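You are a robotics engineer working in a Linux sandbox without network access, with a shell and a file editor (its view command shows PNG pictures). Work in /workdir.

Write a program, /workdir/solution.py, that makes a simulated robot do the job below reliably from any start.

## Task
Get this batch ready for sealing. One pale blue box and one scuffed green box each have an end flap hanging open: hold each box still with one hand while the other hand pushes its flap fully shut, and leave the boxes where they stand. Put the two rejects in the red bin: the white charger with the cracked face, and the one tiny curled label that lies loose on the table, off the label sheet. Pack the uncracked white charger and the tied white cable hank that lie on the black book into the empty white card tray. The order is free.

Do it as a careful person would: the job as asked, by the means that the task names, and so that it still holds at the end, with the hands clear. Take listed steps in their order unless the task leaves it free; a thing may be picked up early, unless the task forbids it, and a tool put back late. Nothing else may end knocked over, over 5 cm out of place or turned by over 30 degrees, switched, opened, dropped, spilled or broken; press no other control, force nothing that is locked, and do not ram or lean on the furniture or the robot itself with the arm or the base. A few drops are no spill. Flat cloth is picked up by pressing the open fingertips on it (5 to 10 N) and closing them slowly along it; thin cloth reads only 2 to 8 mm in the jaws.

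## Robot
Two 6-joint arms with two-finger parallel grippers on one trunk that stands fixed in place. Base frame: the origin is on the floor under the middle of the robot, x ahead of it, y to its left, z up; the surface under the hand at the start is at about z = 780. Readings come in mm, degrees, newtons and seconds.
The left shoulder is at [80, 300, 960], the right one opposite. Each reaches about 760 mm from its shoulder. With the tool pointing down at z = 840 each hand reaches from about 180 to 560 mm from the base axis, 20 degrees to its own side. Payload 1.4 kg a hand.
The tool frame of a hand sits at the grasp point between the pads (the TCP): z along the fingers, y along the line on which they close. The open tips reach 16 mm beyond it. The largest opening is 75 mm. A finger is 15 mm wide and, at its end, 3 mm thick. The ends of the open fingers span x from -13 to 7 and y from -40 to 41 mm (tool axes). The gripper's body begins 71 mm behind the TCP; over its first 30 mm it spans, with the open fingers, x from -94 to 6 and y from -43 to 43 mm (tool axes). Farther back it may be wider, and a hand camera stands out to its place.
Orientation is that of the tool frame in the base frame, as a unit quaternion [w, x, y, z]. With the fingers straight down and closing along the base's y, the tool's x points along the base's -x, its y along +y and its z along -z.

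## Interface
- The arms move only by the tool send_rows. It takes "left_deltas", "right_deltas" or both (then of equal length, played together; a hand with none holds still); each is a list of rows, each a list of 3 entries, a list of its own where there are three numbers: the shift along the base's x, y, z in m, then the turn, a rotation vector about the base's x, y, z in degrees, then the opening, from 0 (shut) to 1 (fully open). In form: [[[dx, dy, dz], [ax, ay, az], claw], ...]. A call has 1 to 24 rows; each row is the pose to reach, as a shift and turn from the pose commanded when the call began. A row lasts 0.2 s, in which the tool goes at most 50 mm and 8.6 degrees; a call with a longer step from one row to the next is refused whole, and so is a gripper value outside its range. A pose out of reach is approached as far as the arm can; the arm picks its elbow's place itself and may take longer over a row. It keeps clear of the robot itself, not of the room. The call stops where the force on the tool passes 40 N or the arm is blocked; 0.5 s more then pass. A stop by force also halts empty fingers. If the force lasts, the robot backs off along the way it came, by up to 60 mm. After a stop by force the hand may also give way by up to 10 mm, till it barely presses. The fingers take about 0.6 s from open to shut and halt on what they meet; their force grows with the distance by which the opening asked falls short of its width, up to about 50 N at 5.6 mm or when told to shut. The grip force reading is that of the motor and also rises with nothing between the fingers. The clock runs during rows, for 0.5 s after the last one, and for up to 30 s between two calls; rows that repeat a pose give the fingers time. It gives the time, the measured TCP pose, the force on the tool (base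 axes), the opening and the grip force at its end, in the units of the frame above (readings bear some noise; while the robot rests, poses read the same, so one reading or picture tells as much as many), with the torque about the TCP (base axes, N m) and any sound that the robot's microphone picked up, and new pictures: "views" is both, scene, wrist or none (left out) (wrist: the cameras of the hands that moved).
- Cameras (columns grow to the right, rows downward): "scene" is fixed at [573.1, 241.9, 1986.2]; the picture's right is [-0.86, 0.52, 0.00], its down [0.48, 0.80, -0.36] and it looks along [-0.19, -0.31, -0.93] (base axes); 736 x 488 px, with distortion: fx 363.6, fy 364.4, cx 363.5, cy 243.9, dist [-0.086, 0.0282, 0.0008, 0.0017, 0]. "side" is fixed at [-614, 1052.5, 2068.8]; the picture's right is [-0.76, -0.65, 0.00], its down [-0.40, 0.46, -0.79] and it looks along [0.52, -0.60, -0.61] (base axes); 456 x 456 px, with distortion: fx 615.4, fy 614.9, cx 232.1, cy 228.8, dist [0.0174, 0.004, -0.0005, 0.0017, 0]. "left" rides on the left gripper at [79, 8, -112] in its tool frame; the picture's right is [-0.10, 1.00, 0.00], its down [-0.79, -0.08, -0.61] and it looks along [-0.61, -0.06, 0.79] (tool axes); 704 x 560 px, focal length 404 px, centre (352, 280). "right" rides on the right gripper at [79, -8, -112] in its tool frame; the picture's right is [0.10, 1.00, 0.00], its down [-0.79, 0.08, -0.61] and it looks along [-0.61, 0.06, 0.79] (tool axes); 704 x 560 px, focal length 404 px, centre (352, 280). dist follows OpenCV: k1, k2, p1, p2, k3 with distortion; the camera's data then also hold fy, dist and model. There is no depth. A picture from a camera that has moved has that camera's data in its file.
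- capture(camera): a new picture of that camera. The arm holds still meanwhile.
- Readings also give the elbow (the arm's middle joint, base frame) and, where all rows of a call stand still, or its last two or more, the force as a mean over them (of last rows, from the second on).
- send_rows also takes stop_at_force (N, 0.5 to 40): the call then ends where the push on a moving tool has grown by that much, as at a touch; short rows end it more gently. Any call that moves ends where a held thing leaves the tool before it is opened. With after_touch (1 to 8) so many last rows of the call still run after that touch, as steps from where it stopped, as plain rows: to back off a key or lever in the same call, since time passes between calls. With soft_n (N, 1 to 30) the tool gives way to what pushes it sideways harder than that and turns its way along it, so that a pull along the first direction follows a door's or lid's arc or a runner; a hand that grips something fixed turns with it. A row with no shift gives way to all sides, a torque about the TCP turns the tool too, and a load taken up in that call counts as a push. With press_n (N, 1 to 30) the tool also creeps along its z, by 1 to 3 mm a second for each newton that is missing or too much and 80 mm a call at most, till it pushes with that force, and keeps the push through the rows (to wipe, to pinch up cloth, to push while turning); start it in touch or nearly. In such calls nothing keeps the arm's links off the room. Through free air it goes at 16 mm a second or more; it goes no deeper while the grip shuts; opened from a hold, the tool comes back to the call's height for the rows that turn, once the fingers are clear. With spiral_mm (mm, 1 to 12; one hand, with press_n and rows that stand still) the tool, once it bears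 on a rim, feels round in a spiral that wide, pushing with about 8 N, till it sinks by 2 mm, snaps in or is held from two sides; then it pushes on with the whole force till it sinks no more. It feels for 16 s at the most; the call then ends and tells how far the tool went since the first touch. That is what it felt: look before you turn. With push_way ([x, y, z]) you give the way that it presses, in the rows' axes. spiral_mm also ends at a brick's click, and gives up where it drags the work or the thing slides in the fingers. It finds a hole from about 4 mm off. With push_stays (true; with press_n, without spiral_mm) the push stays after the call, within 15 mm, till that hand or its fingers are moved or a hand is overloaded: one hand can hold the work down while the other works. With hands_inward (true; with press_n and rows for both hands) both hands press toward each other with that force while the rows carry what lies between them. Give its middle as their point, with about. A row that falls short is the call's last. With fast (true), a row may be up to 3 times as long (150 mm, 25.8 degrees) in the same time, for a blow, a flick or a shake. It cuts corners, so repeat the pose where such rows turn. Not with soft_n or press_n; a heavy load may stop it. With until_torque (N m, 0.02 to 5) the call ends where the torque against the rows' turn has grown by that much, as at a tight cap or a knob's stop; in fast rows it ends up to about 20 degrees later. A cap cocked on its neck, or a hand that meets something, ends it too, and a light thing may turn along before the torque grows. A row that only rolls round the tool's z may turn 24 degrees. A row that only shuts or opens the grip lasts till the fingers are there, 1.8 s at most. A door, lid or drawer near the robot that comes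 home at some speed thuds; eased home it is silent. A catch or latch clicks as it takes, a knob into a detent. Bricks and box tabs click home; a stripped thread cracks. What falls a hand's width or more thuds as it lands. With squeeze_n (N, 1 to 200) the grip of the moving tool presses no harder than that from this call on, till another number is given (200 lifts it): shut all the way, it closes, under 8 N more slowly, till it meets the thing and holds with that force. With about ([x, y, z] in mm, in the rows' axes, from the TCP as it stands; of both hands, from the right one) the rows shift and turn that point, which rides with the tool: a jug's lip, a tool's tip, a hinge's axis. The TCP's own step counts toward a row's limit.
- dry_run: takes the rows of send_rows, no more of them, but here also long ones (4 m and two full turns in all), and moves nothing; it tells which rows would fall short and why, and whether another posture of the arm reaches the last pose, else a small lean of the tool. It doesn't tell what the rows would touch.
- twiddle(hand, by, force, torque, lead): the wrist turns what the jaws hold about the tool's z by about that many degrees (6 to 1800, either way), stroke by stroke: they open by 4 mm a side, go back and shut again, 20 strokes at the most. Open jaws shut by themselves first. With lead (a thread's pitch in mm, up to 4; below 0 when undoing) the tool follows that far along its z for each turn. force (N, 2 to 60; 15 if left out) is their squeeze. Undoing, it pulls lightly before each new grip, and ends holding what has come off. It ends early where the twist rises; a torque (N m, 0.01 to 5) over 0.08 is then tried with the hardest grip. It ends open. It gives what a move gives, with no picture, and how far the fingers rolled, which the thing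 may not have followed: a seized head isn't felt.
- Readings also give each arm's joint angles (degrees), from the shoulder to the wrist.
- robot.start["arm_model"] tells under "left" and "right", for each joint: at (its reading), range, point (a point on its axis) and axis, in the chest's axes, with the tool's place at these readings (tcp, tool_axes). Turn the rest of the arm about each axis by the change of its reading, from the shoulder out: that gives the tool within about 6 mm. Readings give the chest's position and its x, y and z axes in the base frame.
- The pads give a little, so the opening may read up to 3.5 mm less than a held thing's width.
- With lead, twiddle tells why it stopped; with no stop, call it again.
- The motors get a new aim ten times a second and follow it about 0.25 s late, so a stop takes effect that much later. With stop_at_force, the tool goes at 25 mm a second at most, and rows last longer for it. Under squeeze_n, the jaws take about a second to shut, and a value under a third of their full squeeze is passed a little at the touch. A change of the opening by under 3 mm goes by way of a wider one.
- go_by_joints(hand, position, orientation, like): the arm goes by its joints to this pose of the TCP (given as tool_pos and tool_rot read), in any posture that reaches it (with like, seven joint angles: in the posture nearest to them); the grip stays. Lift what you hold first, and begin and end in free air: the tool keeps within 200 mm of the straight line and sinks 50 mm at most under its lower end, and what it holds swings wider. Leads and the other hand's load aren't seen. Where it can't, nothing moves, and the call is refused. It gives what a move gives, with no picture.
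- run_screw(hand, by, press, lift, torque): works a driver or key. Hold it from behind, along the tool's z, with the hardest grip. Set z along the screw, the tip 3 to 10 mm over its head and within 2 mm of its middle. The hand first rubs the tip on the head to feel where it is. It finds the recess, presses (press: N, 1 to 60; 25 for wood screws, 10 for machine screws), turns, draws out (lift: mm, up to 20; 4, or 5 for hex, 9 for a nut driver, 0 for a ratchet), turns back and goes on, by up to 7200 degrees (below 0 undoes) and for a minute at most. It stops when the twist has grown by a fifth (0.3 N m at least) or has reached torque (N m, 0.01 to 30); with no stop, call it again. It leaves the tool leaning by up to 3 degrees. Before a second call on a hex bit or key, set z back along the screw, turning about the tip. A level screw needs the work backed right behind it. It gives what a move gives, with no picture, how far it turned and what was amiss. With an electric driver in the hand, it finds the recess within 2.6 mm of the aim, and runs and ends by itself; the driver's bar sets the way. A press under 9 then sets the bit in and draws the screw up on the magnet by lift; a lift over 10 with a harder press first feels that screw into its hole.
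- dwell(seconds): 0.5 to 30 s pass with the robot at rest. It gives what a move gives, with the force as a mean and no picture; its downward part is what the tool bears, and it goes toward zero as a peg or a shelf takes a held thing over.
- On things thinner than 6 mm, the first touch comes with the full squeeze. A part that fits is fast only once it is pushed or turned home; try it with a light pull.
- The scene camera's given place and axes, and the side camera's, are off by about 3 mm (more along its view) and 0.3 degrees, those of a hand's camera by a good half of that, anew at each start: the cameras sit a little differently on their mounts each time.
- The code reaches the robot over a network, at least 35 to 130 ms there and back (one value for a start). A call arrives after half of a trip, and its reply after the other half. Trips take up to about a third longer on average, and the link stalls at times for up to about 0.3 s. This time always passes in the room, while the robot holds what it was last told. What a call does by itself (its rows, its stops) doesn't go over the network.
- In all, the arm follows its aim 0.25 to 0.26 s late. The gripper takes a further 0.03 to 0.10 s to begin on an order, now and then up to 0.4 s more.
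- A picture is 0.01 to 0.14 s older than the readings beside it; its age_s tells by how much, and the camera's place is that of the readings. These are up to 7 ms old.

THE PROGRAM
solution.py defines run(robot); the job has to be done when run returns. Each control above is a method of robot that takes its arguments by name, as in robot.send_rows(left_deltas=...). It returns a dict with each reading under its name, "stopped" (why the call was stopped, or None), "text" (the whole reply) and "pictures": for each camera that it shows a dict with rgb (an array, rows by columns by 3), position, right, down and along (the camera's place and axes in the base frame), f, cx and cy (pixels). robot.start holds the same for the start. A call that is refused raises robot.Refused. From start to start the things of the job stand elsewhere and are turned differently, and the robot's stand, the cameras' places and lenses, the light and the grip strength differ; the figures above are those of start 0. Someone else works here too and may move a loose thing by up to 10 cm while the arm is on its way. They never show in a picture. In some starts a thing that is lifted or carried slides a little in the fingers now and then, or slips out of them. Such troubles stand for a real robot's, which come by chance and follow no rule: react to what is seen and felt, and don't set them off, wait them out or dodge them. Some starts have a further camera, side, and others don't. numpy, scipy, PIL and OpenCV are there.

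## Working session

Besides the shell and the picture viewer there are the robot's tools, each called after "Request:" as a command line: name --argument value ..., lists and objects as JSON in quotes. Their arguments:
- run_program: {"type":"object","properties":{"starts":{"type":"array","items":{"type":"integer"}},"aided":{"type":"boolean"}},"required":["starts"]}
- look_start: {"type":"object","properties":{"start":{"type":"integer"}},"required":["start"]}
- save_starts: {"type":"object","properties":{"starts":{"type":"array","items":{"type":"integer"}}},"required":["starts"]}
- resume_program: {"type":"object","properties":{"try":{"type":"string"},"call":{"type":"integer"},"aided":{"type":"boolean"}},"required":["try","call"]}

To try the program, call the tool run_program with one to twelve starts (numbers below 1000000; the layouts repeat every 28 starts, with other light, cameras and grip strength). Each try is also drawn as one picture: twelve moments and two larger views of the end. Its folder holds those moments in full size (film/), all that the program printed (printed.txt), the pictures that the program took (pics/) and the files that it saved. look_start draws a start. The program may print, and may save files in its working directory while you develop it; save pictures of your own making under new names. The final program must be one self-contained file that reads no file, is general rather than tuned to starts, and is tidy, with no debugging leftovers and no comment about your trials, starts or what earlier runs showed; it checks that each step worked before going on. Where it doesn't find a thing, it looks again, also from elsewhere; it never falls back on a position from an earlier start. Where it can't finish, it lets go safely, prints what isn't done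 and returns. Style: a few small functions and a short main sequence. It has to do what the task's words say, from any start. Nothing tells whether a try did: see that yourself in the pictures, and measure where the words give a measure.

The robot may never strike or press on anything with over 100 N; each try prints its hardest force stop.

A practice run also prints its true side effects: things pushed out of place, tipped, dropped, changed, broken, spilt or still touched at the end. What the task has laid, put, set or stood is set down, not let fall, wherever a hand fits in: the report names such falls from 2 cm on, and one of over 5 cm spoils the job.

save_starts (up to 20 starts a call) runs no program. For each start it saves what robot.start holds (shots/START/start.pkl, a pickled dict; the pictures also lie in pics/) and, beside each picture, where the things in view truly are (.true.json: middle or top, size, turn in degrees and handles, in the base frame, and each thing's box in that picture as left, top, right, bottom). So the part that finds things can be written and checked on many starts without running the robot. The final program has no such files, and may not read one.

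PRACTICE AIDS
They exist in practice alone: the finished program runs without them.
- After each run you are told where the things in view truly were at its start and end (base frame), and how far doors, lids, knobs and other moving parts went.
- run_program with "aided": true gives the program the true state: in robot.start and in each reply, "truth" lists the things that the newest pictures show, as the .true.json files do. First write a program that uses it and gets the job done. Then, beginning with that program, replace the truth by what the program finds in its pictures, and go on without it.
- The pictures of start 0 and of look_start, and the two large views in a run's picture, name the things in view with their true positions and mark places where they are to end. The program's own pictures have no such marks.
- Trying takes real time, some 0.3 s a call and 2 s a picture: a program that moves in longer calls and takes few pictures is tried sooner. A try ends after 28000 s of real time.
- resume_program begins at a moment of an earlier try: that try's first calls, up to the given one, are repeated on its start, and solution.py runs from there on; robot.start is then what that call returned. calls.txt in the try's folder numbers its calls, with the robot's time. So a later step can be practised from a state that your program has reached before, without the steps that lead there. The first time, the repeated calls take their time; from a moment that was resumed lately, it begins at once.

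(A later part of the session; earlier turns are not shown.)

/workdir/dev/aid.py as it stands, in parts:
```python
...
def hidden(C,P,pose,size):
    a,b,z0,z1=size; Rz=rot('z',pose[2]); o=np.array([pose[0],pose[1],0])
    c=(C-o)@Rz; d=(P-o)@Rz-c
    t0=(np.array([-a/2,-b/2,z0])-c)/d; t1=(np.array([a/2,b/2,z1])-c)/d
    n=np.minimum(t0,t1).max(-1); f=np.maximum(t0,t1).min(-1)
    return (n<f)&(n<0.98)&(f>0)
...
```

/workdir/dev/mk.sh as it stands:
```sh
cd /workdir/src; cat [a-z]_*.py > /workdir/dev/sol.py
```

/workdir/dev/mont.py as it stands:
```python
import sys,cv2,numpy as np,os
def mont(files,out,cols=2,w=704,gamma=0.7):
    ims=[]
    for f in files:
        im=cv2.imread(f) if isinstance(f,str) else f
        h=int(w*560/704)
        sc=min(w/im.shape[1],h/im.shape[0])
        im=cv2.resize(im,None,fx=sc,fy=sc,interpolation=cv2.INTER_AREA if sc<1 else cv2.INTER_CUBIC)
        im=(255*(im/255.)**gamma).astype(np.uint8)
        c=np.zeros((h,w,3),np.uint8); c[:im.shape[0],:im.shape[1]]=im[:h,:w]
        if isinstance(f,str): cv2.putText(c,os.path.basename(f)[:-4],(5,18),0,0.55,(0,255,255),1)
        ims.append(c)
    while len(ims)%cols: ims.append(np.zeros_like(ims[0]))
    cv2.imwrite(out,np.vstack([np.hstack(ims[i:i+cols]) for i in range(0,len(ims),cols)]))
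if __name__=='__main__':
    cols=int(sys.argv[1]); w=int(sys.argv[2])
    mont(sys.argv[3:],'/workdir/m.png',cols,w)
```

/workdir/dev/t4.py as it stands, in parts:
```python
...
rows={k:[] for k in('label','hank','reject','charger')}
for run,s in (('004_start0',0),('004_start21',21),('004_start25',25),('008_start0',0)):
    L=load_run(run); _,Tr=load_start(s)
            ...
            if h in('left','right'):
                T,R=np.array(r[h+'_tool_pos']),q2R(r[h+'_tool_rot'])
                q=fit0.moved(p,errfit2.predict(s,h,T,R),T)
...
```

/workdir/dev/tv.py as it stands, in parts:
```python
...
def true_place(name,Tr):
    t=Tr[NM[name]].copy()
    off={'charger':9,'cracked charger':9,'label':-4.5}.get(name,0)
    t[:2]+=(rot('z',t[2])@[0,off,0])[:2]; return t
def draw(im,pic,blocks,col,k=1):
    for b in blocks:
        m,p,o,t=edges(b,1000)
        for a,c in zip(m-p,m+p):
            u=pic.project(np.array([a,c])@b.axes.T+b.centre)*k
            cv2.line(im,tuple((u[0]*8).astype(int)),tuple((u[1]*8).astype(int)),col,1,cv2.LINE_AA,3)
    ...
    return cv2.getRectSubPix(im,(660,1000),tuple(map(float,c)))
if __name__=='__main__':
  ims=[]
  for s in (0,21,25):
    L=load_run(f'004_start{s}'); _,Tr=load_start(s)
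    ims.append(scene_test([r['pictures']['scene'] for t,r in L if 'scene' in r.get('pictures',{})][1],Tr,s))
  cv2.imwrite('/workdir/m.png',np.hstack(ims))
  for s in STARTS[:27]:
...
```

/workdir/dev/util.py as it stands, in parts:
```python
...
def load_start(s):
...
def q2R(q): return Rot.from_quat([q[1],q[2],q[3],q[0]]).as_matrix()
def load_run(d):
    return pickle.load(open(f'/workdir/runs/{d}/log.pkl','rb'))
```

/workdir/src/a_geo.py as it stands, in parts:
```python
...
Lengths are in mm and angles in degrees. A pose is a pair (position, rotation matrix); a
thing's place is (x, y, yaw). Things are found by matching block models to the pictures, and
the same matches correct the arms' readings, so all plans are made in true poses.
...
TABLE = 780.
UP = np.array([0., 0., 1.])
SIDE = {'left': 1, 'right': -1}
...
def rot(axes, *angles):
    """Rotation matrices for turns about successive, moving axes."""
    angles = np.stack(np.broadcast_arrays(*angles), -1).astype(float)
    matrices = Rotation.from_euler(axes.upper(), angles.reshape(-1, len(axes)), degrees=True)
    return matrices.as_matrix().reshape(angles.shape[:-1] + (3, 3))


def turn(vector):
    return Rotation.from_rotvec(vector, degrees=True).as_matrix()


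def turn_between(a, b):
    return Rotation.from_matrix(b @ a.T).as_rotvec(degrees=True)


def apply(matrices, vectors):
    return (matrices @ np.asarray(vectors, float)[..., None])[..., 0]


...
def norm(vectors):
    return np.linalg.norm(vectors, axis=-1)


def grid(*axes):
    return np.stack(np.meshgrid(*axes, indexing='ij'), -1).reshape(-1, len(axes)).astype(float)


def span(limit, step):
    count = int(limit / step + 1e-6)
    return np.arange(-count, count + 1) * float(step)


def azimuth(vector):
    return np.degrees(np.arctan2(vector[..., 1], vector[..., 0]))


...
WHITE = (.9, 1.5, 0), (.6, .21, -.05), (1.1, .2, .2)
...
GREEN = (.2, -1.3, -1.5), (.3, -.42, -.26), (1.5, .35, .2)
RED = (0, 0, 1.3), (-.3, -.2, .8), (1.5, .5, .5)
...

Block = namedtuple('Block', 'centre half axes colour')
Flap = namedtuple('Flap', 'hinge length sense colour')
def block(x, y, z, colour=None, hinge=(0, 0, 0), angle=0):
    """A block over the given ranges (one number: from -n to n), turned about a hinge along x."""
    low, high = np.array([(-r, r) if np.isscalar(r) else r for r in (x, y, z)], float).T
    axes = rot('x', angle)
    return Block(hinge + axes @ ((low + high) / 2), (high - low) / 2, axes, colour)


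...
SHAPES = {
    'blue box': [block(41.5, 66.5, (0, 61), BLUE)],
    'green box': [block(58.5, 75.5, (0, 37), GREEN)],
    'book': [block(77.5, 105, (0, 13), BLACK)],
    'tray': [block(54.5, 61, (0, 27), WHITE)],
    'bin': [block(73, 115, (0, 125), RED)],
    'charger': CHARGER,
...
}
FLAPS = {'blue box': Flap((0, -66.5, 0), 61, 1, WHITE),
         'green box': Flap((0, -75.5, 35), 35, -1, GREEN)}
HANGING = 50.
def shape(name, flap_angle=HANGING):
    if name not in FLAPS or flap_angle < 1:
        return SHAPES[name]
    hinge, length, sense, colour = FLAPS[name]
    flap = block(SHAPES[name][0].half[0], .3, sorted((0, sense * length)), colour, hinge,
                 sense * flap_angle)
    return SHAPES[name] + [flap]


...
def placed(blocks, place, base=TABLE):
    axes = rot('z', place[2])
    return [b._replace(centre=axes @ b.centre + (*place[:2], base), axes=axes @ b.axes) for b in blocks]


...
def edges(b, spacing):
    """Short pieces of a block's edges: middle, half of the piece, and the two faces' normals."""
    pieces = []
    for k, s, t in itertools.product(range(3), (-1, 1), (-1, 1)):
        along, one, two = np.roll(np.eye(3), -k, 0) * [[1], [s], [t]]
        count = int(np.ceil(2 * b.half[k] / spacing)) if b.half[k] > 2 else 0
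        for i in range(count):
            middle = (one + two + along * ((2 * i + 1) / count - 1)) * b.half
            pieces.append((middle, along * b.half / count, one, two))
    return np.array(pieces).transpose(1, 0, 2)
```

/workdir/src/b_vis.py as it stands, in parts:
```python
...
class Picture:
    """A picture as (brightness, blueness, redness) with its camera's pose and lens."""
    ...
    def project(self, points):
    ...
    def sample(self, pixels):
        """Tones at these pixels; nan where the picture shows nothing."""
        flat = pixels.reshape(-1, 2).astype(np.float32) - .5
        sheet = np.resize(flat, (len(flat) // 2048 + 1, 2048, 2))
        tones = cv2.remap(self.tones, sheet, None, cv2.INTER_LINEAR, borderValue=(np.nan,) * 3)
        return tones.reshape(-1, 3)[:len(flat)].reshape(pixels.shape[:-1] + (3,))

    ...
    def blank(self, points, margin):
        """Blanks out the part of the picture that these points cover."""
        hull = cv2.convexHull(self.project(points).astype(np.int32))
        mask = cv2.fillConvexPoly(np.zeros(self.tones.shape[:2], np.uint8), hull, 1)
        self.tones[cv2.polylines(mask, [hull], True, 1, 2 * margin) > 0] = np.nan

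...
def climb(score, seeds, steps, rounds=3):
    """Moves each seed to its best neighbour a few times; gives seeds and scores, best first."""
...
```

```bash
cd /workdir/src; python3 - <<'E'
a=open('a_geo.py').read()
a=a.replace("Block = namedtuple('Block', 'centre half axes colour')","Block = namedtuple('Block', 'centre half axes colour dip', defaults=[0])")
a=a.replace("[block(73, 115, (0, 125), RED)]","[block(73, 115, (0, 125), RED)._replace(dip=60)]")
a=a.replace("[block(58.5, 75.5, (0, 37), GREEN)]","[block(58.5, 75.5, (0, 37), GREEN), block(58.5, (-44, -5), (37, 37), WHITE)]")
a=a.replace("""            pieces.append((middle,""","""            middle[2] -= b.dip * ((k, s, t) == (0, -1, 1))
            pieces.append((middle,""")
a+='''def hidden(points, eye, b):
    """Whether a block lies between the eye and each point."""
    start = (eye - b.centre) @ b.axes
    ray = (points - eye) @ b.axes + 1e-9
    cuts = (np.array([-1, 1])[:, None, None] * np.maximum(b.half - 1, .01) - start) / ray
    enter, leave = cuts.min(0).max(-1), cuts.max(0).min(-1)
    return (enter < leave) & (enter < .99) & (leave > 0)


# ---------------------------------------------------------------- the arms

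DOWN = np.diag([-1., 1., -1.])
WRIST = np.array([-44.2, 0., -166.1])
TIP = np.array([2., 0., 16.])
UPPER_ARM, FOREARM, NECK = 264., 252.2, 74.


def root(hand):
    return np.array([60., 300. * SIDE[hand], 960.])


def facing(heading, tilt=0, lean=0):
    """The tool's axes when it points down, is tilted toward a heading and leans along its jaws."""
    return rot('zxy', heading, lean, -np.asarray(tilt)) @ DOWN


def arm_coords(hand, position, axes):
    """The wrist's bearing, radius and height, then its pitch, yaw and roll."""
    wrist = position + axes @ WRIST - root(hand)
    bearing = azimuth(wrist)
    angles = Rotation.from_matrix(rot('z', -bearing) @ axes @ DOWN).as_euler('YXZ', degrees=True)
    return np.concatenate([np.stack([bearing, norm(wrist[..., :2]), wrist[..., 2]], -1),
                           angles * (-1, 1, 1)], -1)


def arm_pose(hand, coords):
    bearing, radius, height, pitch, yaw, roll = np.asarray(coords, float).T
    axes = rot('z', bearing) @ rot('yxz', -pitch, yaw, roll) @ DOWN
    wrist = apply(rot('z', bearing), np.stack([radius, 0 * radius, height], -1))
    return root(hand) + wrist - axes @ WRIST, axes


def arm_plane(coords):
    """Distance from shoulder to neck, and the slopes of upper arm and forearm from upright."""
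    pitch = np.radians(coords[..., 3])
    out, up = coords[..., 1] - 20 - NECK * np.sin(pitch), coords[..., 2] + NECK * np.cos(pitch)
    reach = np.hypot(out, up)
    bend = np.arccos(np.clip((reach ** 2 - UPPER_ARM ** 2 - FOREARM ** 2) / (2 * UPPER_ARM * FOREARM), -1, 1))
    upper = np.arctan2(out, up) - np.arctan2(FOREARM * np.sin(bend), UPPER_ARM + FOREARM * np.cos(bend))
    return reach, np.degrees(upper), np.degrees(upper + bend)


def slack(coords):
    """How far, in degrees or mm, the arm stays from its nearest limit."""
    reach, upper, fore = arm_plane(coords)
    return np.min([512 - reach, 150 - (fore - upper), 87 - abs(166.2 - coords[..., 3] - fore),
                   85 - abs(coords[..., 4]), 116 - abs(coords[..., 5]), 110 - abs(coords[..., 0])], 0)


def joint_lines(hand, position, axes):
    """A point on each joint's axis, and that axis, from the shoulder out."""
    coords = arm_coords(hand, position, axes)
    plane = rot('z', coords[..., 0])
    neck = plane @ rot('y', -coords[..., 3])
    shoulder, wrist = root(hand) + 20 * plane[..., 0], position + axes @ WRIST
    elbow = shoulder + UPPER_ARM * (plane @ rot('y', arm_plane(coords)[1]))[..., 2]
    return [(root(hand), UP), (shoulder, plane[..., 1]), (elbow, plane[..., 1]),
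            (wrist + NECK * neck[..., 2], plane[..., 1]), (wrist, neck[..., 0]), (wrist, axes[..., 2])]


def finger_sections(depths):
    """Rear edge, front edge and thickness of a finger at these depths along the tool's z."""
    return zip(depths, np.interp(depths, (-55, -25, 0, 16), (-95, -44, -18, -4)),
               np.full(len(depths), 6.), np.interp(depths, (-55, -25, -3, 16), (26, 15.5, 6.5, 3.3)))


def hand_hulls(width):
    """Corners of the convex parts of the hand that its own camera sees."""
    fingers = [np.array([(x, side * (width / 2 + y), z) for z, *xs, thick in finger_sections(depths)
                         for x in xs for y in (0, thick)])
               for depths in ((17, -10), (-10, -55)) for side in (-1, 1)]
    return fingers + [grid((-95, 6), (-width / 2 - 26, width / 2 + 26), (-55, -70)),
                      grid((-95, 7), (-46, 46), (-62, -100))]


'''
open('a_geo.py','w').write(a)
E
cat > c_est.py <<'E'
# ---------------------------------------------------------------- what is known

LANDMARKS = ('blue box', 'green box', 'book', 'tray')
# Spread of an arm's errors: joint offsets, shift and tilt of its base, then a turn and a shift
# that hold only near the present pose.
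ARM_SPREAD = (2, 2, 2, 2.5, 2.5, 3.5, 8, 8, 6, .5, .5, .3, .3, .3, 1.2, 1.2, 1.2)
SCENE_SPREAD = (.3, .3, .3, 3, 3, 5)
# Edges of an open finger, with y counted from its pad.
FINGER_EDGES = np.array([[(5.1, 3.5, 15), (5.1, 5.9, 2.3)], [(5.1, 6.5, -2.7), (4.1, 11.7, -16.7)],
                         [(4.1, 15.4, -24.7), (4.1, 21.2, -38.7)], [(-5.9, .5, 16.3), (-15.9, .3, 4.3)],
                         [(-18.9, .5, 1.3), (-35.9, 1.8, -15.7)]])
RACK_EDGES = np.array([[(4.1, -30, -62.4), (4.1, -20, -62.4)], [(4.1, -35.1, -66.7), (4.1, -35.2, -71.7)]])


def corrected(hand, pose, error):
    """The true pose of a hand that reads this pose."""
    position, axes = pose
    lines = [(root(hand), np.r_[error[9:11], 0])]
    lines += [(point, axis * angle) for (point, axis), angle in zip(joint_lines(hand, *pose), error)]
    for point, vector in reversed(lines):
        spin = turn(vector)
        position, axes = point + spin @ (position - point), spin @ axes
    return position + error[6:9] + error[14:17], turn(error[11:14]) @ axes


def across(pixels):
    """Unit normals, in the picture, of pieces of edge."""
    along = pixels[..., -1, :] - pixels[..., 0, :]
    return (along[..., ::-1] * (-1, 1) / (norm(along)[..., None] + 1e-9))[..., None, :]


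def edge_strength(picture, pixels, gap):
    normal = across(pixels) * gap
    step = (picture.sample(pixels + normal) - picture.sample(pixels - normal)).mean(-2)
    return norm(step * (1, 2, 2))


def mount_shift(hand, picture):
    """How far a hand's camera sits from its given place, by a picture of its open fingers."""
    side = SIDE[hand]
    ends = np.concatenate([(FINGER_EDGES + (0, 37.5, 0)) * (1, s, 1) for s in (-1, 1)]
                          + [(RACK_EDGES + (0, 37.5, 0)) * (1, side, 1)])
    points = np.linspace(ends[:, 0], ends[:, 1], 6, axis=1)

    def score(shifts):
        strength = edge_strength(picture, picture.project(points - shifts[:, None, None]), gap)
        return np.nan_to_num(strength / (strength + .3)).sum(1) - .004 * norm(shifts) ** 2

    seeds = grid(*[span(4, 2)] * 3)
    for step, gap, count in ((1, 4, 20), (.4, 2, 5), (.15, 1.2, 1)):
        seeds = climb(score, seeds, np.full(3, step))[0][:count]
    return seeds[0]


class World:
    """The places of things and the errors of arms and scene camera, in one Kalman filter."""

    def __init__(self):
        spreads = {'left': ARM_SPREAD, 'right': ARM_SPREAD, 'scene': SCENE_SPREAD,
                   **dict.fromkeys(LANDMARKS, (12, 12, 4, 8))}
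        ends = np.cumsum([len(s) for s in spreads.values()])
        self.slot = {name: np.arange(end - len(s), end) for (name, s), end in zip(spreads.items(), ends)}
        self.spread = np.concatenate(list(spreads.values()))
        self.state, self.cov = np.zeros(ends[-1]), np.diag(self.spread ** 2)
        self.places, self.bases, self.stacks = {}, {}, []

    def forget(self, index, keep=0.):
        """Lets entries of the state lose part or all of their certainty."""
        self.cov[index] *= keep
        self.cov[:, index] *= keep
        self.cov[index, index] += (1 - keep ** 2) * self.spread[index] ** 2

    def arm_moved(self, hand, before, after):
        way = norm(after[0] - before[0]) / 200 + norm(turn_between(before[1], after[1])) / 50
        self.state[self.slot[hand][11:]] *= np.exp(-way)
        self.forget(self.slot[hand][11:], np.exp(-way))

    def put(self, name, place, base=TABLE):
        self.places[name], self.bases[name] = np.array(place), base
        if name in LANDMARKS:
            self.state[self.slot[name][:3]] = place
            self.forget(self.slot[name][:3])

    def put_flap(self, name, angle):
        self.state[self.slot[name][3]] = angle
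        self.forget(self.slot[name][3:], 0 if angle else 1)

    def flap(self, name):
        return self.state[self.slot[name][3]] if name in FLAPS else 0

    def blocks(self, name):
        return placed(shape(name, self.flap(name)), self.places[name], self.bases[name])

    def true_pose(self, hand, reading):
        return corrected(hand, reading, self.state[self.slot[hand]])

    def reading(self, hand, pose):
        """What a hand reads in a true pose."""
        position, axes = pose
        for _ in range(3):
            reached = self.true_pose(hand, (position, axes))
            position, axes = position + pose[0] - reached[0], pose[1] @ reached[1].T @ axes
        return position, axes

    def visible_edges(self, picture):
        """For each landmark and block, the pieces of edge that the picture should show."""
        everything = [b for name in self.places for b in self.blocks(name)] + self.stacks
        pieces = {}
        for name in (n for n in LANDMARKS if n in self.places):
            for i, b in enumerate(self.blocks(name)):
                middle, piece = edges(b, 20)[:2]
                local = np.linspace(middle - .8 * piece, middle + .8 * piece, 5, axis=1)
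                points = local @ b.axes.T + b.centre
                pixels = picture.project(points)
                shown = np.isfinite(picture.sample(pixels)).all((1, 2)) & (norm(pixels[:, 0] - pixels[:, 4]) > 3)
                shown &= (points[:, 2] - picture.position) @ picture.axes[:, 2] > 30
                shown &= ~np.any([hidden(points[:, 2], picture.position, other) for other in everything], 0)
                distinct = np.unique((middle / 3).round(), axis=0, return_index=True)[1]
                pieces[name, i] = local[np.intersect1d(np.flatnonzero(shown), distinct)]
        return pieces

    def observe(self, picture, camera, aim):
        """Matches the landmarks' edges in a picture. aim gives its camera's pose for an error."""
        def pixels(state):
            picture.position, picture.axes = aim(state[self.slot[camera]])
            points = [np.zeros((0, 5, 3))]
            for name in {name: 0 for name, _ in pieces}:
                *place, angle = state[self.slot[name]]
                blocks = placed(shape(name, max(angle, 1)), place)
                points += [pieces[name, i] @ b.axes.T + b.centre
                           for i, b in enumerate(blocks) if (name, i) in pieces]
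            return picture.project(np.concatenate(points))

        def slopes(state):
            result, here = np.zeros((len(pixels(state)), 2, len(state))), pixels(state)[:, 2]
            for i in np.concatenate([self.slot[name] for name in (camera,) + LANDMARKS]):
                result[..., i] = (pixels(state + 1e-3 * (np.arange(len(state)) == i))[:, 2] - here) / 1e-3
            return result

        state, share = self.state, 0
        for stage in range(3):
            picture.position, picture.axes = aim(state[self.slot[camera]])
            pieces = self.visible_edges(picture)
            if len(pixels(state)) < 8:
                break
            slope = slopes(state)
            if stage == 0:
                spread = np.median(np.sqrt(np.einsum('nij,jk,nik->n', slope, self.cov, slope)))
                if spread > 6:
                    state = state + rough_fit(picture, pixels(state), slope, self.cov, spread)
                continue
            for reach in ((min(2 * spread + 3, 10), 5), (4, 3))[stage - 1]:
                state, cov, share = self.fine_fit(picture, pixels(state), slope, state, reach)
        if share > .4:
            self.state, self.cov = state, cov
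            self.places.update({n: state[self.slot[n][:3]] for n in LANDMARKS if n in self.places})
        picture.position, picture.axes = aim(self.state[self.slot[camera]])
        return share > .4

    def fine_fit(self, picture, pixels, slope, state, reach):
        """One robust filter step toward the strongest edges within reach; also the share that fits."""
        offsets, normal = span(reach, .25), across(pixels)
        strength = np.nan_to_num(edge_strength(picture, pixels + offsets[:, None, None, None] * normal, 1))
        best = (strength * np.exp(-.5 * (offsets[:, None] / reach) ** 2)).argmax(0)
        trust = strength.max(0) ** 2 / (strength.max(0) ** 2 + .02)
        slope = (normal @ slope)[:, 0]
        wanted = offsets[best] + slope @ (state - self.state)
        for _ in range(4):
            miss = wanted - slope @ (state - self.state)
            weight = .5 * trust / (1 + (3 * miss / reach) ** 2)
            cov = np.linalg.inv(np.linalg.inv(self.cov) + slope.T @ (slope * weight[:, None]))
            state = self.state + cov @ slope.T @ (weight * wanted)
        return state, (cov + cov.T) / 2, np.mean((abs(miss) < 1.5) & (trust > .3))


def rough_fit(picture, pixels, slope, cov, spread):
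    """The change of state, among random ones, that lays the most pieces on edges."""
    scale = np.linalg.cholesky(cov)
    modes = scale @ np.linalg.svd(slope.reshape(-1, len(cov)) @ scale, full_matrices=False)[2][:6].T
    rng = np.random.default_rng(0)
    draws = rng.normal(size=(12000, 6)) * 1.3
    for gap in (8, 5, 3):
        scores = []
        for part in np.array_split(draws, len(draws) // 1000):
            shifts = np.einsum('nij,dj->dni', slope @ modes, part)[:, :, None]
            strength = edge_strength(picture, pixels[:, ::4] + shifts, gap)
            scores.append(np.nan_to_num(strength / (strength + .3), nan=.25).sum(1) - .15 * norm(part) ** 2)
        best = draws[np.argsort(-np.concatenate(scores))[:40]]
        draws = np.r_[best, np.repeat(best, 100, 0) + rng.normal(size=(4000, 6)) * min(gap / spread, .5)]
    return modes @ best[0]


E
sh /workdir/dev/mk.sh; cd /workdir/dev; cat > te.py <<'E'
from tv import *
from util import q2R
from mont import mont
import copy
def tool_picture(d,pose):
    p=Picture(d); p.position=(p.position-pose[0])@pose[1]; p.axes=pose[1].T@p.axes; return p
def rpose(r,h): return np.array(r[h+'_tool_pos']),q2R(r[h+'_tool_rot'])
def replay(run,s,W=None,show=False):
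    L=load_run(run); _,Tr=load_start(s)
    shots=[(h,d,rpose(r,h),r[h+'_width']) for t,r in L for h,d in r.get('pictures',{}).items() if h in SIDE]
    if W is None:
        W=World(); d=[r['pictures']['scene'] for t,r in L if 'scene' in r.get('pictures',{})][1]
        for n in SHAPES: W.put(n,true_place(n,Tr)+[3,-4,1],793 if n in('charger','hank') else TABLE)
        for n in FLAPS: W.put_flap(n,50)
        p=Picture(d); p0,a0=p.position,p.axes
        print('scene',W.observe(p,'scene',lambda e:(p0+e[3:],turn(e[:3])@a0)),[W.places[n]-true_place(n,Tr) for n in LANDMARKS])
        W.mount={}
        for h in SIDE:
            P=[tool_picture(d,pose) for hh,d,pose,w in shots if hh==h and w>74]
            P[0].tones=np.mean([p.tones for p in P],0); W.mount[h]=mount_shift(h,P[0]); print(h,len(P),W.mount[h])
    last={}; ims=[]
    for h,d,pose,w in shots:
        if h in last: W.arm_moved(h,last[h],pose)
        last[h]=pose
        p=tool_picture(d,pose); p.position+=W.mount[h]; p0,a0=p.position,p.axes
        for H in hand_hulls(w): p.blank(H,4)
        def aim(e):
            T,R=corrected(h,pose,e); return T+R@p0,R@a0
        before=W.true_pose(h,pose); t0=time.time(); sh=[]
        ff=W.fine_fit
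        def spy(*a):
            o=ff(*a); sh.append((o[2],len(a[1]))); return o
        W.fine_fit=spy; ok=W.observe(p,h,aim); del W.fine_fit
        after=W.true_pose(h,pose)
        print(h[0],arm_coords(h,*pose).round().astype(int),ok,'%.2f %d'%(sh[-1] if sh else (0,0)),'jump',after[0]-before[0],'%.1f'%norm(turn_between(before[1],after[1])),'err',after[0]-pose[0],'tipz %.1f'%(after[0]+after[1]@TIP)[2])
        im=d['rgb'][...,::-1].copy()
        for n in LANDMARKS: 
            if ((W.blocks(n)[0].centre-p.position)@p.axes[:,2])>100: draw(im,p,W.blocks(n),(0,255,255))
        ims.append(im[:400])
    print([W.places[n]-true_place(n,Tr) for n in LANDMARKS],W.flap('blue box'),W.flap('green box'))
    for h in SIDE: print(W.state[W.slot[h]])
    return W,ims
if __name__=='__main__':
    W,ims=replay('004_start21',21)
    cv2.imwrite('/workdir/m.png',(255*(np.vstack([np.hstack([cv2.resize(i,None,fx=.7,fy=.7) for i in ims[k:k+4]]) for k in range(0,16,4)])/255)**.7).astype(np.uint8))
E
time python3 te.py
```

```text
scene True [array([ 2.8, -3.4,  0. ]), array([ 3.6, -3.4,  0.1]), array([ 7.1, -4.6, -0.2]), array([ 4.3, -5.2,  1.1])]
left 6 [ 1.1 -1.6 -1.3]
right 7 [ 0.1  0.8 -1.9]
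r [  0 382  91   0   0   0] True 0.88 17 jump [ -9.4 -12.4  -4.2] 2.4 err [ -9.4 -12.4  -4.2] tipz 864.1
l [  0 381  90   0   1   0] True 0.82 83 jump [ 1.1 -2.   4.9] 7.9 err [ 1.1 -2.   4.9] tipz 873.1
l [  3 398 147  15  26  60] True 0.77 30 jump [ 0.   1.7 -4.7] 1.1 err [-2.1 -5.4  4.5] tipz 931.1
l [  3 399  86  15  26  60] True 0.70 44 jump [ 1.6 -1.3 -0.8] 0.3 err [-0.2 -6.8  4.1] tipz 869.4
l [ 17 463 110   7   8  46] True 0.86 29 jump [ 1.1  1.4 -1.3] 0.3 err [ 0.6 -5.3  0.9] tipz 883.7
l [ 16 467  55   7   8  46] True 0.84 25 jump [-0.   0.2  0.4] 0.1 err [ 0.7 -5.3  1.5] tipz 829.3
l [ 30 468 133  16 -25 -56] True 0.86 97 jump [ 2.4  0.9 -1.6] 0.5 err [ 8.7 -3.7 -0.4] tipz 910.7
l [ -7 356 120  25  -3  -7] True 0.94 90 jump [ 1.5  2.7 -0.7] 0.7 err [ 4.8 -0.4  2.4] tipz 897.7
l [ -4 433 147   6  -5 -49] True 0.78 141 jump [0.6 0.5 2.4] 0.5 err [ 8.1 -3.6  5.7] tipz 925.7
l [-34 334 111   6   3  28] True 0.78 99 jump [ 1.8 -0.2  0.3] 0.4 err [5.9 0.6 1.8] tipz 886.8
l [-34 333  61   7   3  29] True 0.74 72 jump [0.5 0.3 0.3] 0.1 err [6.1 1.  2.4] tipz 836.9
l [-32 358 132   2   5  61] True 0.77 182 jump [-0.3 -1.4 -0.2] 0.4 err [ 1.9 -1.2  1.1] tipz 907.2
l [-32 364  80   3   5  61] True 0.83 133 jump [ 0.2 -0.4  0.6] 0.4 err [ 1.9 -1.3  1.9] tipz 855.9
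l [-35 497 154  19  -4 -14] True 0.85 66 jump [ 2.4  2.6 -2.9] 0.6 err [ 9.2 -2.9  1.2] tipz 928.6
l [-36 529 114  30 -12 -20] True 0.80 30 jump [ 1.5  1.5 -2.4] 0.4 err [10.1 -3.5 -1.3] tipz 893.6
r [ 35 450 194  12 -12 -45] True 0.88 66 jump [6.3 1.6 0.5] 2.9 err [  5.8 -14.5  -5.8] tipz 960.1
r [ 21 483 169  16  28  60] True 0.70 141 jump [-7.   5.7  1.3] 2.6 err [-1.2 -9.5 -6.3] tipz 943.6
r [ 49 475 173  24  20  36] True 0.85 114 jump [ 1.8  0.7 -0. ] 0.9 err [  4.5 -12.9 -10. ] tipz 942.4
r [ 49 477 122  24  20  36] True 0.83 107 jump [0.5 1.7 0.4] 0.2 err [  4.3 -12.9  -9.7] tipz 891.8
r [ 57 465 192  19 -16 -37] True 0.91 174 jump [ 1.8 -1.5  1.5] 0.3 err [  7.6 -14.5  -5.9] tipz 961.2
r [ 57 468 113  18 -16 -37] True 0.86 142 jump [0.8 0.1 0.2] 0.5 err [  7.8 -16.   -5.5] tipz 882.3
r [ 17 434 203  11  -5 -24] True 0.98 51 jump [ 0.4  2.6 -1.6] 0.3 err [-0.4 -6.9 -3.2] tipz 972.5
r [ 18 453 171  12 -10 -44] True 1.00 24 jump [-0.   0.7 -0.8] 0.1 err [-0.9 -7.6 -4.6] tipz 938.9
r [-27 453 171  12   5  28] False 0.00 0 jump [0. 0. 0.] 0.0 err [-3.2  1.6 -3. ] tipz 940.1
r [-18 447 167   8 -16 -61] False 0.00 0 jump [0. 0. 0.] 0.0 err [-3.6 -0.6 -2.9] tipz 937.1
r [ 22 421 190  29  13  22] True 0.89 167 jump [-0.9  1.2 -2.3] 0.7 err [ -0.4  -8.  -10. ] tipz 960.2
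[array([-1.3, -2. , -0. ]), array([-1.4, -0.6, -0.2]), array([ 4.7, -0.3, -0.2]), array([ 1.8, -1.1, -0.1])] 50.6907586626072 46.771006472911964
[-1.   0.4  0.7 -0.9  2.8  6.5  0.  -7.2  3.5  0.1 -0.6  0.2  0.2  0.4  1.2  1.9 -2.3]
[ 0.1  1.   0.2  3.3 -1.6  0.2 11.  -0.5  1.4 -0.  -0.4 -0.1  0.1 -0.5 -0.2  1.  -1.5]
real	0m5.619s
user	0m6.313s
sys	0m0.316s
```

View /workdir/m.png

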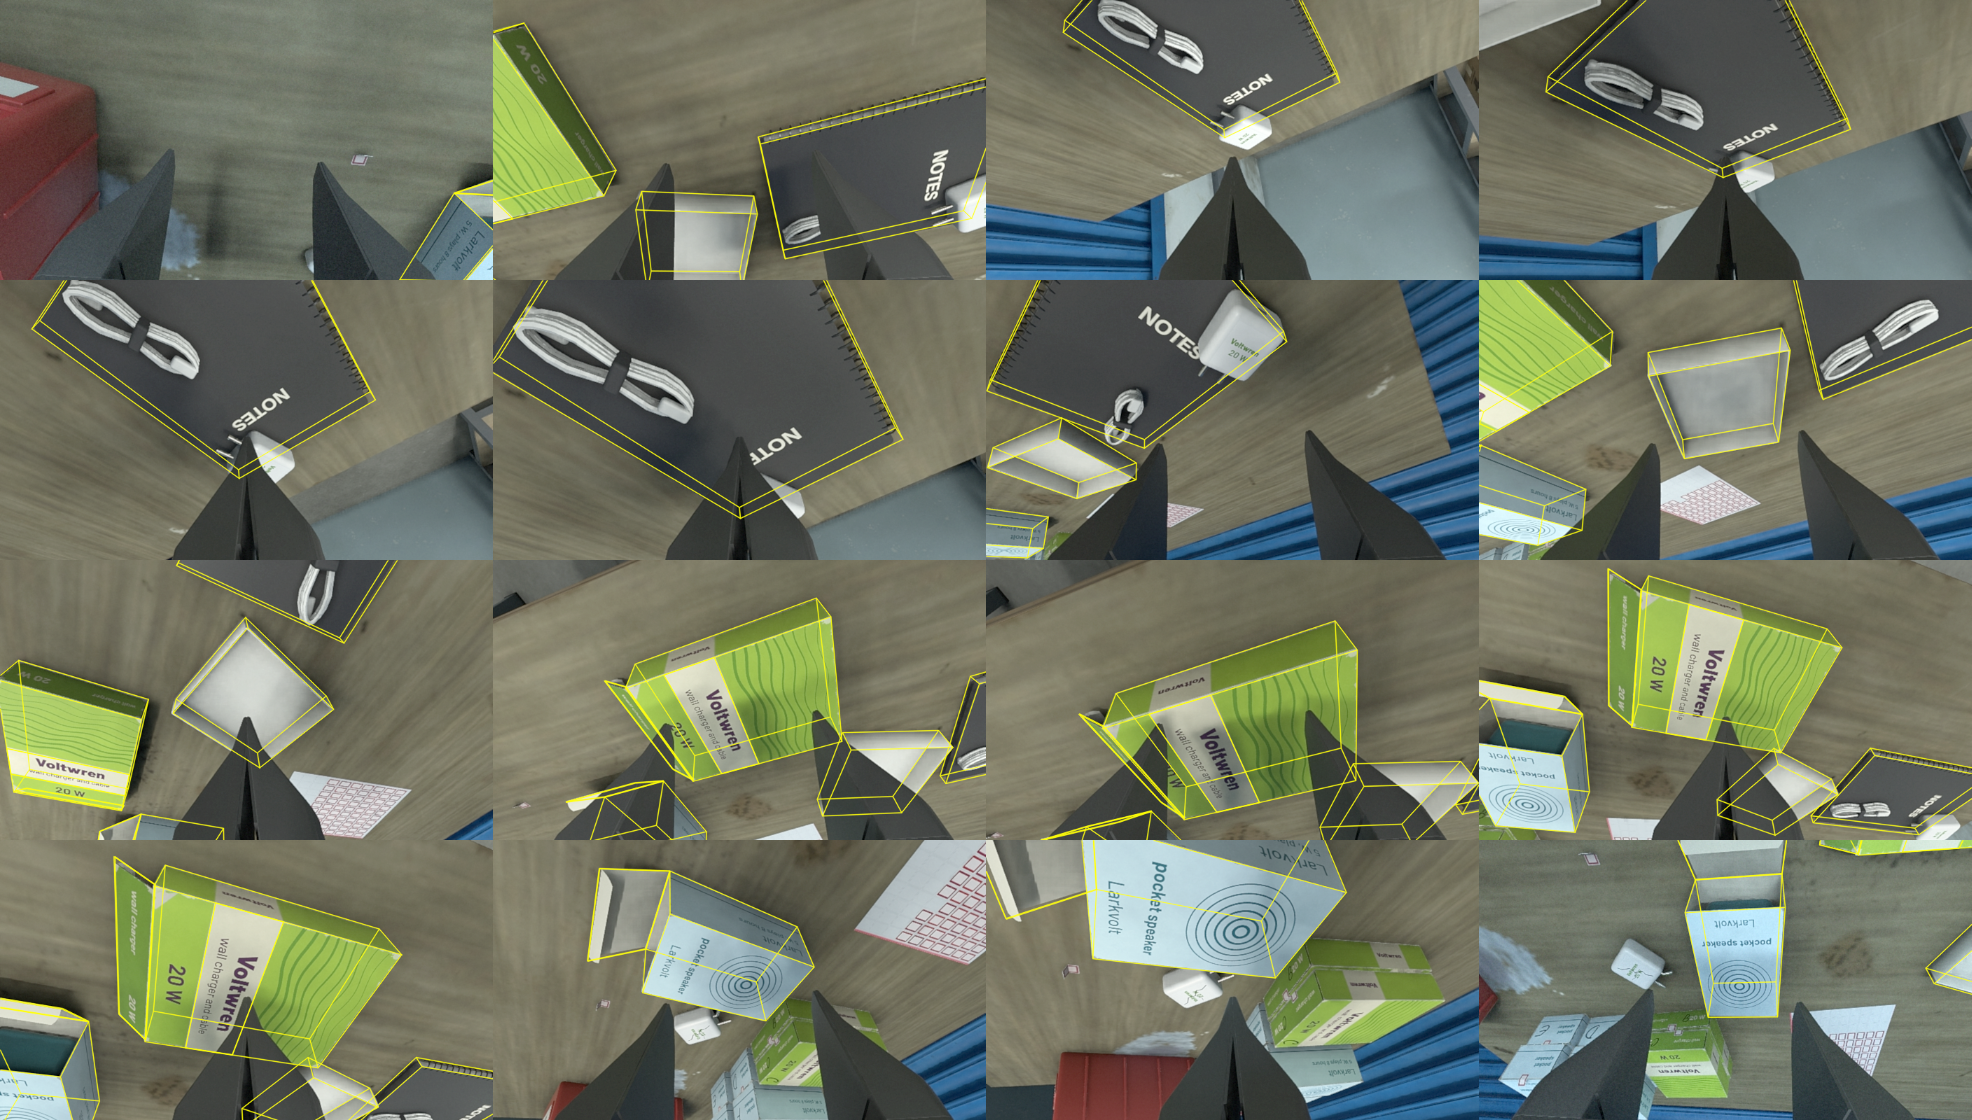

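```bash
cd /workdir/dev; sed -i "s/'book': \[block(77.5, 105/'book': [block(74, 105/" ../src/a_geo.py; sh mk.sh; cat > t6.py <<'E'
from te import *
import sol, io, contextlib, collections
acc=collections.defaultdict(list)
ob=World.observe
def spy(self,p,cam,aim):
    ok=ob(self,p,cam,aim)
    if ok and cam!='scene':
        for (n,i),loc in self.visible_edges(p).items():
            if not len(loc): continue
            b=self.blocks(n)[i]; P=loc@b.axes.T+b.centre; px=p.project(P); nr=across(px); off=span(5,.25)
            st=np.nan_to_num(edge_strength(p,px+off[:,None,None,None]*nr,1)); o=off[st.argmax(0)]
            for l,Q,u,nn,oo,ss in zip(loc,P,px,nr,o,st.max(0)):
                if ss<.15: continue
                k=abs(l[-1]-l[0]).argmax(); sg=np.sign(l[2]); sg[k]=0
                g=np.array([(p.project(Q[2]+b.axes[:,j]*sg[j])-u[2])@nn[0] for j in range(3)])
                acc[n,i].append((sg,g,oo))
    return ok
World.observe=spy
for s in (0,21,25):
    with contextlib.redirect_stdout(io.StringIO()) as f: W,_=replay(f'004_start{s}',s)
    L=f.getvalue().split('\n'); print(L[-4]); print(' '.join(l.split(']')[1].split()[1] for l in L[3:-4]))
    if s==0: W0=W
for k,v in acc.items():
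    A=np.array([np.r_[g*(sg<0),g*(sg>0)] for sg,g,o in v]); y=np.array([o for _,_,o in v]); w=np.ones(len(y))
    for i in range(8):
        x=np.linalg.solve(A.T@(A*w[:,None])+np.eye(6),A.T@(w*y)); w=1/(1+(y-A@x)**2)
    print(k,len(v),'grow -x-y-z +x+y+z',x,'mad',np.median(abs(y-A@x)).round(2))
World.observe=ob
L=load_run('009_start0')
W0.put('blue box',W0.places['blue box'])
with contextlib.redirect_stdout(io.StringIO()) as f: replay('009_start0',0,W0)
print(f.getvalue())
E
python3 t6.py
```

```text
[array([-0.4, -3.5, -0.1]), array([-0.3, -2.9, -0. ]), array([ 1.9, -2.3, -0.2]), array([ 0.3, -3.2,  0.1])] 49.3696499402025 42.06400499940259
1.00 0.83 0.96 0.97 0.90 0.89 1.00 0.97 0.95 0.96 0.87 0.94 0.94 0.93 0.91 0.93 0.94 0.90 0.93 0.93 0.90 0.91 0.96 1.00 0.00 0.87 0.97 0.97 0.97 0.97
[array([-1.6, -2.2, -0.1]), array([-1.1, -0.6, -0.3]), array([ 3.3, -0.8, -0.3]), array([ 0.9, -1.6, -0.2])] 50.50402666708892 46.957396453149094
0.88 0.83 0.83 0.63 0.97 0.88 0.89 0.96 0.87 0.84 0.79 0.84 0.86 0.88 0.80 0.88 0.74 0.87 0.91 0.92 0.88 0.98 1.00 0.00 0.00 0.83
[array([ 5.9, -3.5,  0.2]), array([ 5.3, -3. ,  0.1]), array([ 6.8, -2.6,  0. ]), array([ 5.6, -3. ,  0.4])] 39.2027464732904 42.99539495332958
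0.93 0.81 0.93 0.86 0.62 0.74 0.80 0.79 0.73 0.87 0.86 0.97 1.00 0.75 0.75 0.88 0.88 0.87 0.00 0.00 0.85 0.73
('blue box', 0) 1587 grow -x-y-z +x+y+z [ 0.1  0.2 -0.1  0.1  0.1  0.1] mad 0.3
('blue box', 1) 475 grow -x-y-z +x+y+z [-1.3  0.2  0.7 -1.3  0.  -0.8] mad 0.81
('green box', 0) 1037 grow -x-y-z +x+y+z [ 0.1 -0.2 -3.3  0.2  0.  -0.4] mad 0.52
('book', 0) 1301 grow -x-y-z +x+y+z [ 0.1  0.1 -2.3  0.7  0.1 -0.5] mad 0.57
('tray', 0) 1256 grow -x-y-z +x+y+z [ 0.1 -0.  -0.4  0.   0.1 -0. ] mad 0.44
('green box', 1) 440 grow -x-y-z +x+y+z [-0.   0.5  0.   0.1  0.5  0. ] mad 0.36
('green box', 2) 292 grow -x-y-z +x+y+z [-1.8  0.6 -1.6 -1.1  0.   1.2] mad 0.9
r [  0 382  91   0   0   0] True 0.96 25 jump [0.2 0.2 0.2] 0.0 err [-2.  -4.5  0.4] tipz 869.2
l [  0 381  92   0   0   0] True 0.93 71 jump [-0.7  0.4  0.8] 0.2 err [ 0.2 -2.4  1.6] tipz 871.9
l [-41 511 143  31  -2  -3] True 0.96 27 jump [-2.5 -1.7 -2.1] 0.4 err [-5.  -7.4  0.7] tipz 924.0
r [ 44 245  87  40 -23 -25] True 0.84 130 jump [-1.  -0.4  1.4] 0.2 err [  2.9 -11.7  -7.6] tipz 877.9
r [ 44 240  40  42 -24 -27] True 0.73 107 jump [-1.2 -1.3  1.5] 0.2 err [  2.2 -13.   -6.9] tipz 835.7
r [ 32 298  33  42 -12 -15] True 0.64 90 jump [-1.  -0.2 -0.2] 0.4 err [ -0.4 -11.1  -7.5] tipz 821.1
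l [-42 554  69  29   0  -2] True 0.85 20 jump [ 0.7  0.4 -0.9] 0.1 err [-3.4 -5.3 -0.3] tipz 847.6
r [ 38 259  33  41 -16 -20] True 0.68 104 jump [-0.3 -1.6 -0.3] 0.2 err [  0.4 -13.9  -7.7] tipz 820.5
r [ 33 226  86  43 -12 -16] True 0.61 126 jump [-0.5  0.1  0.6] 0.3 err [  0.  -11.4  -8. ] tipz 874.6
l [-38 320 121   9   0  -6] True 0.75 109 jump [-0.4 -1.6  1.3] 0.1 err [-3.8 -8.9  1.9] tipz 895.6
r [ 29 281  68  27  35  45] True 0.76 144 jump [ 0.9 -0.3  0.3] 0.4 err [ 1.4 -9.7 -5.9] tipz 857.2
r [ 31 283  16  34  31  39] True 0.70 106 jump [ 1.4 -0.7 -0.6] 0.2 err [  2.9 -11.2  -7.6] tipz 806.9
r [ 38 300  -3  37  21  36] True 0.64 77 jump [ 0.9 -1.4  0.6] 0.1 err [  4.2 -13.9  -7.6] tipz 783.4
r [ 34 284  -3  39  31  42] True 0.59 81 jump [ 1.2 -0.  -1. ] 0.1 err [  4.9 -12.2  -8.9] tipz 791.5
[array([-1.3, -4.4, -0.4]), array([-0.5, -2.4, -0. ]), array([ 1.9, -1.9, -0.2]), array([ 0.2, -2.9,  0. ])] 49.41673753828596 42.46716519749766
[ 0.4  0.6 -0.2 -1.8 -2.1  0.7 -8.5 -0.2  2.7  0.4 -0.5 -0.1 -0.  -0.  -0.5 -1.4  0.9]
[ 0.1  0.1  0.5  2.8 -0.1 -1.3 12.  -2.3 -0.5 -0.3 -0.4 -0.1 -0.2 -0.   2.3 -1.7 -0.4]
```

```bash
cd /workdir/dev; python3 - <<'E'
import json,glob
for s in range(28):
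    o={}
    for f in glob.glob(f'/workdir/shots/{s}/pics/*.true.json'):
        for t in json.load(open(f))['things']:
            if t['name'].startswith('flap of the') and 'sealed s' not in t['name'].replace('unsealed','') and 'sealed c' not in t['name']: o[t['name'][12:17]]=t['now']
            if t['name']=='curled stray label end': o['l']=t['now']
    print(s,o,end='; ')
E
cd ../src; python3 - <<'E'
a=open('a_geo.py').read()
a=a.replace("(0, 37), GREEN), block(58.5, (-44, -5), (37, 37), WHITE)]","(0, 35), GREEN), block(58.5, (-44.5, -4.5), (35, 35), WHITE)]")
a=a.replace("Flap((0, -75.5, 35), 35, -1","Flap((0, -75.5, 34.5), 33.5, -1").replace("SHAPES[name][0].half[0], .3,","SHAPES[name][0].half[0] - 1.3, .3,").replace("Flap((0, -66.5, 0), 61, 1","Flap((0, -66.5, 0), 60.3, 1")
open('a_geo.py','w').write(a)
E
cd ../dev; sh mk.sh; python3 t6.py | cut -c1-200 | grep -v '^[0-9]'
```

```text
0 {'unsea': 51.4, 'scuff': 47.6, 'l': -64.0}; 1 {'unsea': 51.4, 'scuff': 47.6, 'l': -64.0}; 2 {'unsea': 51.4, 'scuff': 47.6, 'l': -64.0}; 3 {'unsea': 51.4, 'scuff': 47.6}; 4 {'unsea': 51.4, 'scuff': 47.6, 'l': -64.0}; 5 {'unsea': 51.4, 'scuff': 47.6}; 6 {'unsea': 51.4, 'scuff': 47.6}; 7 {'unsea': 51.4, 'scuff': 47.6}; 8 {'unsea': 51.4, 'scuff': 47.6}; 9 {'unsea': 51.4, 'scuff': 47.6, 'l': -64.0}; 10 {'unsea': 51.4, 'scuff': 47.6}; 11 {'unsea': 51.4, 'scuff': 47.6, 'l': -64.0}; 12 {'unsea': 51.4, 'scuff': 47.6, 'l': -64.0}; 13 {'unsea': 51.4, 'scuff': 47.6, 'l': -64.0}; 14 {'unsea': 51.4, 'scuff': 47.6, 'l': -64.0}; 15 {'unsea': 51.4, 'scuff': 47.6, 'l': -64.0}; 16 {'unsea': 51.4, 'scuff': 47.6}; 17 {}; 18 {'unsea': 51.4, 'scuff': 47.6, 'l': -64.0}; 19 {'unsea': 51.4, 'scuff': 47.6, 'l': -64.0}; 20 {'unsea': 51.4, 'scuff': 47.6, 'l': -64.0}; 21 {'unsea': 51.4, 'scuff': 47.6}; 22 {'unsea':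 51.4, 'scuff': 47.6, 'l': -64.0}; 23 {'unsea': 51.4, 'scuff': 47.6, 'l': -64.0}; 24 {'unsea': 51.4, 'scuff': 47.6}; 25 {'unsea': 51.4, 'scuff': 47.6, 'l': -64.0}; 26 {'unsea': 51.4, 'scuff': 47.6, 'l': -64.0}; 27 {'unsea': 51.4, 'scuff': 47.6, 'l': -64.0}; [array([ 0. , -3.1,  0.1]), array([ 0.1, -3.2,  0. ]), array([ 2.2, -1.9,  0.2]), array([ 0.4, -3. ,  0.2])] 50.20905610758549 45.0018069488146
[array([-1.9, -1.8, -0.2]), array([-1. , -0.6, -0.3]), array([ 2.9, -1.2, -0.2]), array([ 0.1, -2. ,  0.1])] 51.36341551494079 47.40482508866587
[array([ 6.2, -3. ,  0.1]), array([ 6.3, -2.5,  0. ]), array([ 6.8, -2.6, -0.1]), array([ 6. , -3. ,  0.4])] 39.247670851192325 47.91272213556398
('blue box', 0) 1582 grow -x-y-z +x+y+z [-0.   0.3 -0.   0.1  0.1 -0. ] mad 0.29
('blue box', 1) 477 grow -x-y-z +x+y+z [-0.3  0.2  0.8 -0.1  0.  -1. ] mad 0.6
('green box', 0) 1044 grow -x-y-z +x+y+z [ 0.2 -0.2 -2.1  0.2  0.1 -0.1] mad 0.45
('book', 0) 1298 grow -x-y-z +x+y+z [ 0.1  0.3 -1.9  0.8  0.  -0.7] mad 0.71
('tray', 0) 1256 grow -x-y-z +x+y+z [ 0.1 -0.1 -0.3  0.   0.1 -0. ] mad 0.37
('green box', 1) 442 grow -x-y-z +x+y+z [0.  0.1 0.  0.3 0.  0. ] mad 0.25
('green box', 2) 301 grow -x-y-z +x+y+z [-0.8  0.  -0.2 -0.2  0.   0.7] mad 0.35
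r [  0 382  91   0   0   0] True 1.00 25 jump [0.2 0.2 0.1] 0.0 err [-1.6 -4.2 -0.2] tipz 868.6
l [  0 381  92   0   0   0] True 0.94 71 jump [-0.2  0.2  0.8] 0.1 err [ 0.3 -2.3  1.5] tipz 871.8
l [-41 511 143  31  -2  -3] True 0.96 27 jump [-2.7 -1.9 -2.1] 0.4 err [-4.9 -7.2  0.7] tipz 924.0
r [ 44 245  87  40 -23 -25] True 0.90 132 jump [-1.4 -1.4  1.9] 0.2 err [  2.6 -12.7  -8.8] tipz 876.7
r [ 44 240  40  42 -24 -27] True 0.89 107 jump [-1.2 -0.9  1.1] 0.2 err [  2.1 -13.7  -8.4] tipz 834.3
r [ 32 298  33  42 -12 -15] True 0.67 90 jump [-0.9 -0.3  0.1] 0.3 err [ -0.3 -11.5  -8.2] tipz 820.5
l [-42 554  69  29   0  -2] True 0.74 19 jump [ 0.1  0.  -1.1] 0.1 err [-3.8 -5.6 -0.5] tipz 847.4
r [ 38 259  33  41 -16 -20] True 0.76 104 jump [-0.3 -1.6 -0.3] 0.2 err [  0.5 -14.3  -8.8] tipz 819.5
r [ 33 226  86  43 -12 -16] True 0.68 128 jump [-0.9  0.4  0.2] 0.3 err [ -0.4 -11.3  -9.9] tipz 872.8
l [-38 320 121   9   0  -6] True 0.85 109 jump [-0.  -1.3  0.8] 0.2 err [-3.9 -8.8  0.6] tipz 894.3
r [ 29 281  68  27  35  45] True 0.82 147 jump [1.1 0.1 0.3] 0.5 err [ 1.4 -9.4 -7.6] tipz 855.5
r [ 31 283  16  34  31  39] True 0.75 105 jump [ 2.  -0.4 -0.3] 0.3 err [  3.7 -10.8  -8.8] tipz 805.8
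r [ 38 300  -3  37  21  36] True 0.77 78 jump [ 0.4 -2.   0.6] 0.1 err [  4.6 -14.4  -8.7] tipz 782.3
r [ 34 284  -3  39  31  42] True 0.62 79 jump [ 0.8 -0.2 -1.1] 0.1 err [  4.7 -12.8 -10.2] tipz 790.2
[array([-1.5, -4.6, -0.2]), array([ 0. , -2.8,  0. ]), array([ 2.2, -1.7,  0.2]), array([ 0.3, -2.8,  0.1])] 50.33250096182839 46.187581287385214
[ 0.6  0.5 -0.1 -1.9 -2.2  0.7 -9.4 -0.8  1.1  0.5 -0.6 -0.2 -0.1 -0.1 -0.2 -1.2  0.5]
[ 0.2  0.   0.8  2.6 -0.2 -1.3 12.4 -2.3 -3.1 -0.3 -0.8 -0.2 -0.3 -0.1  2.  -1.9 -0.5]
```

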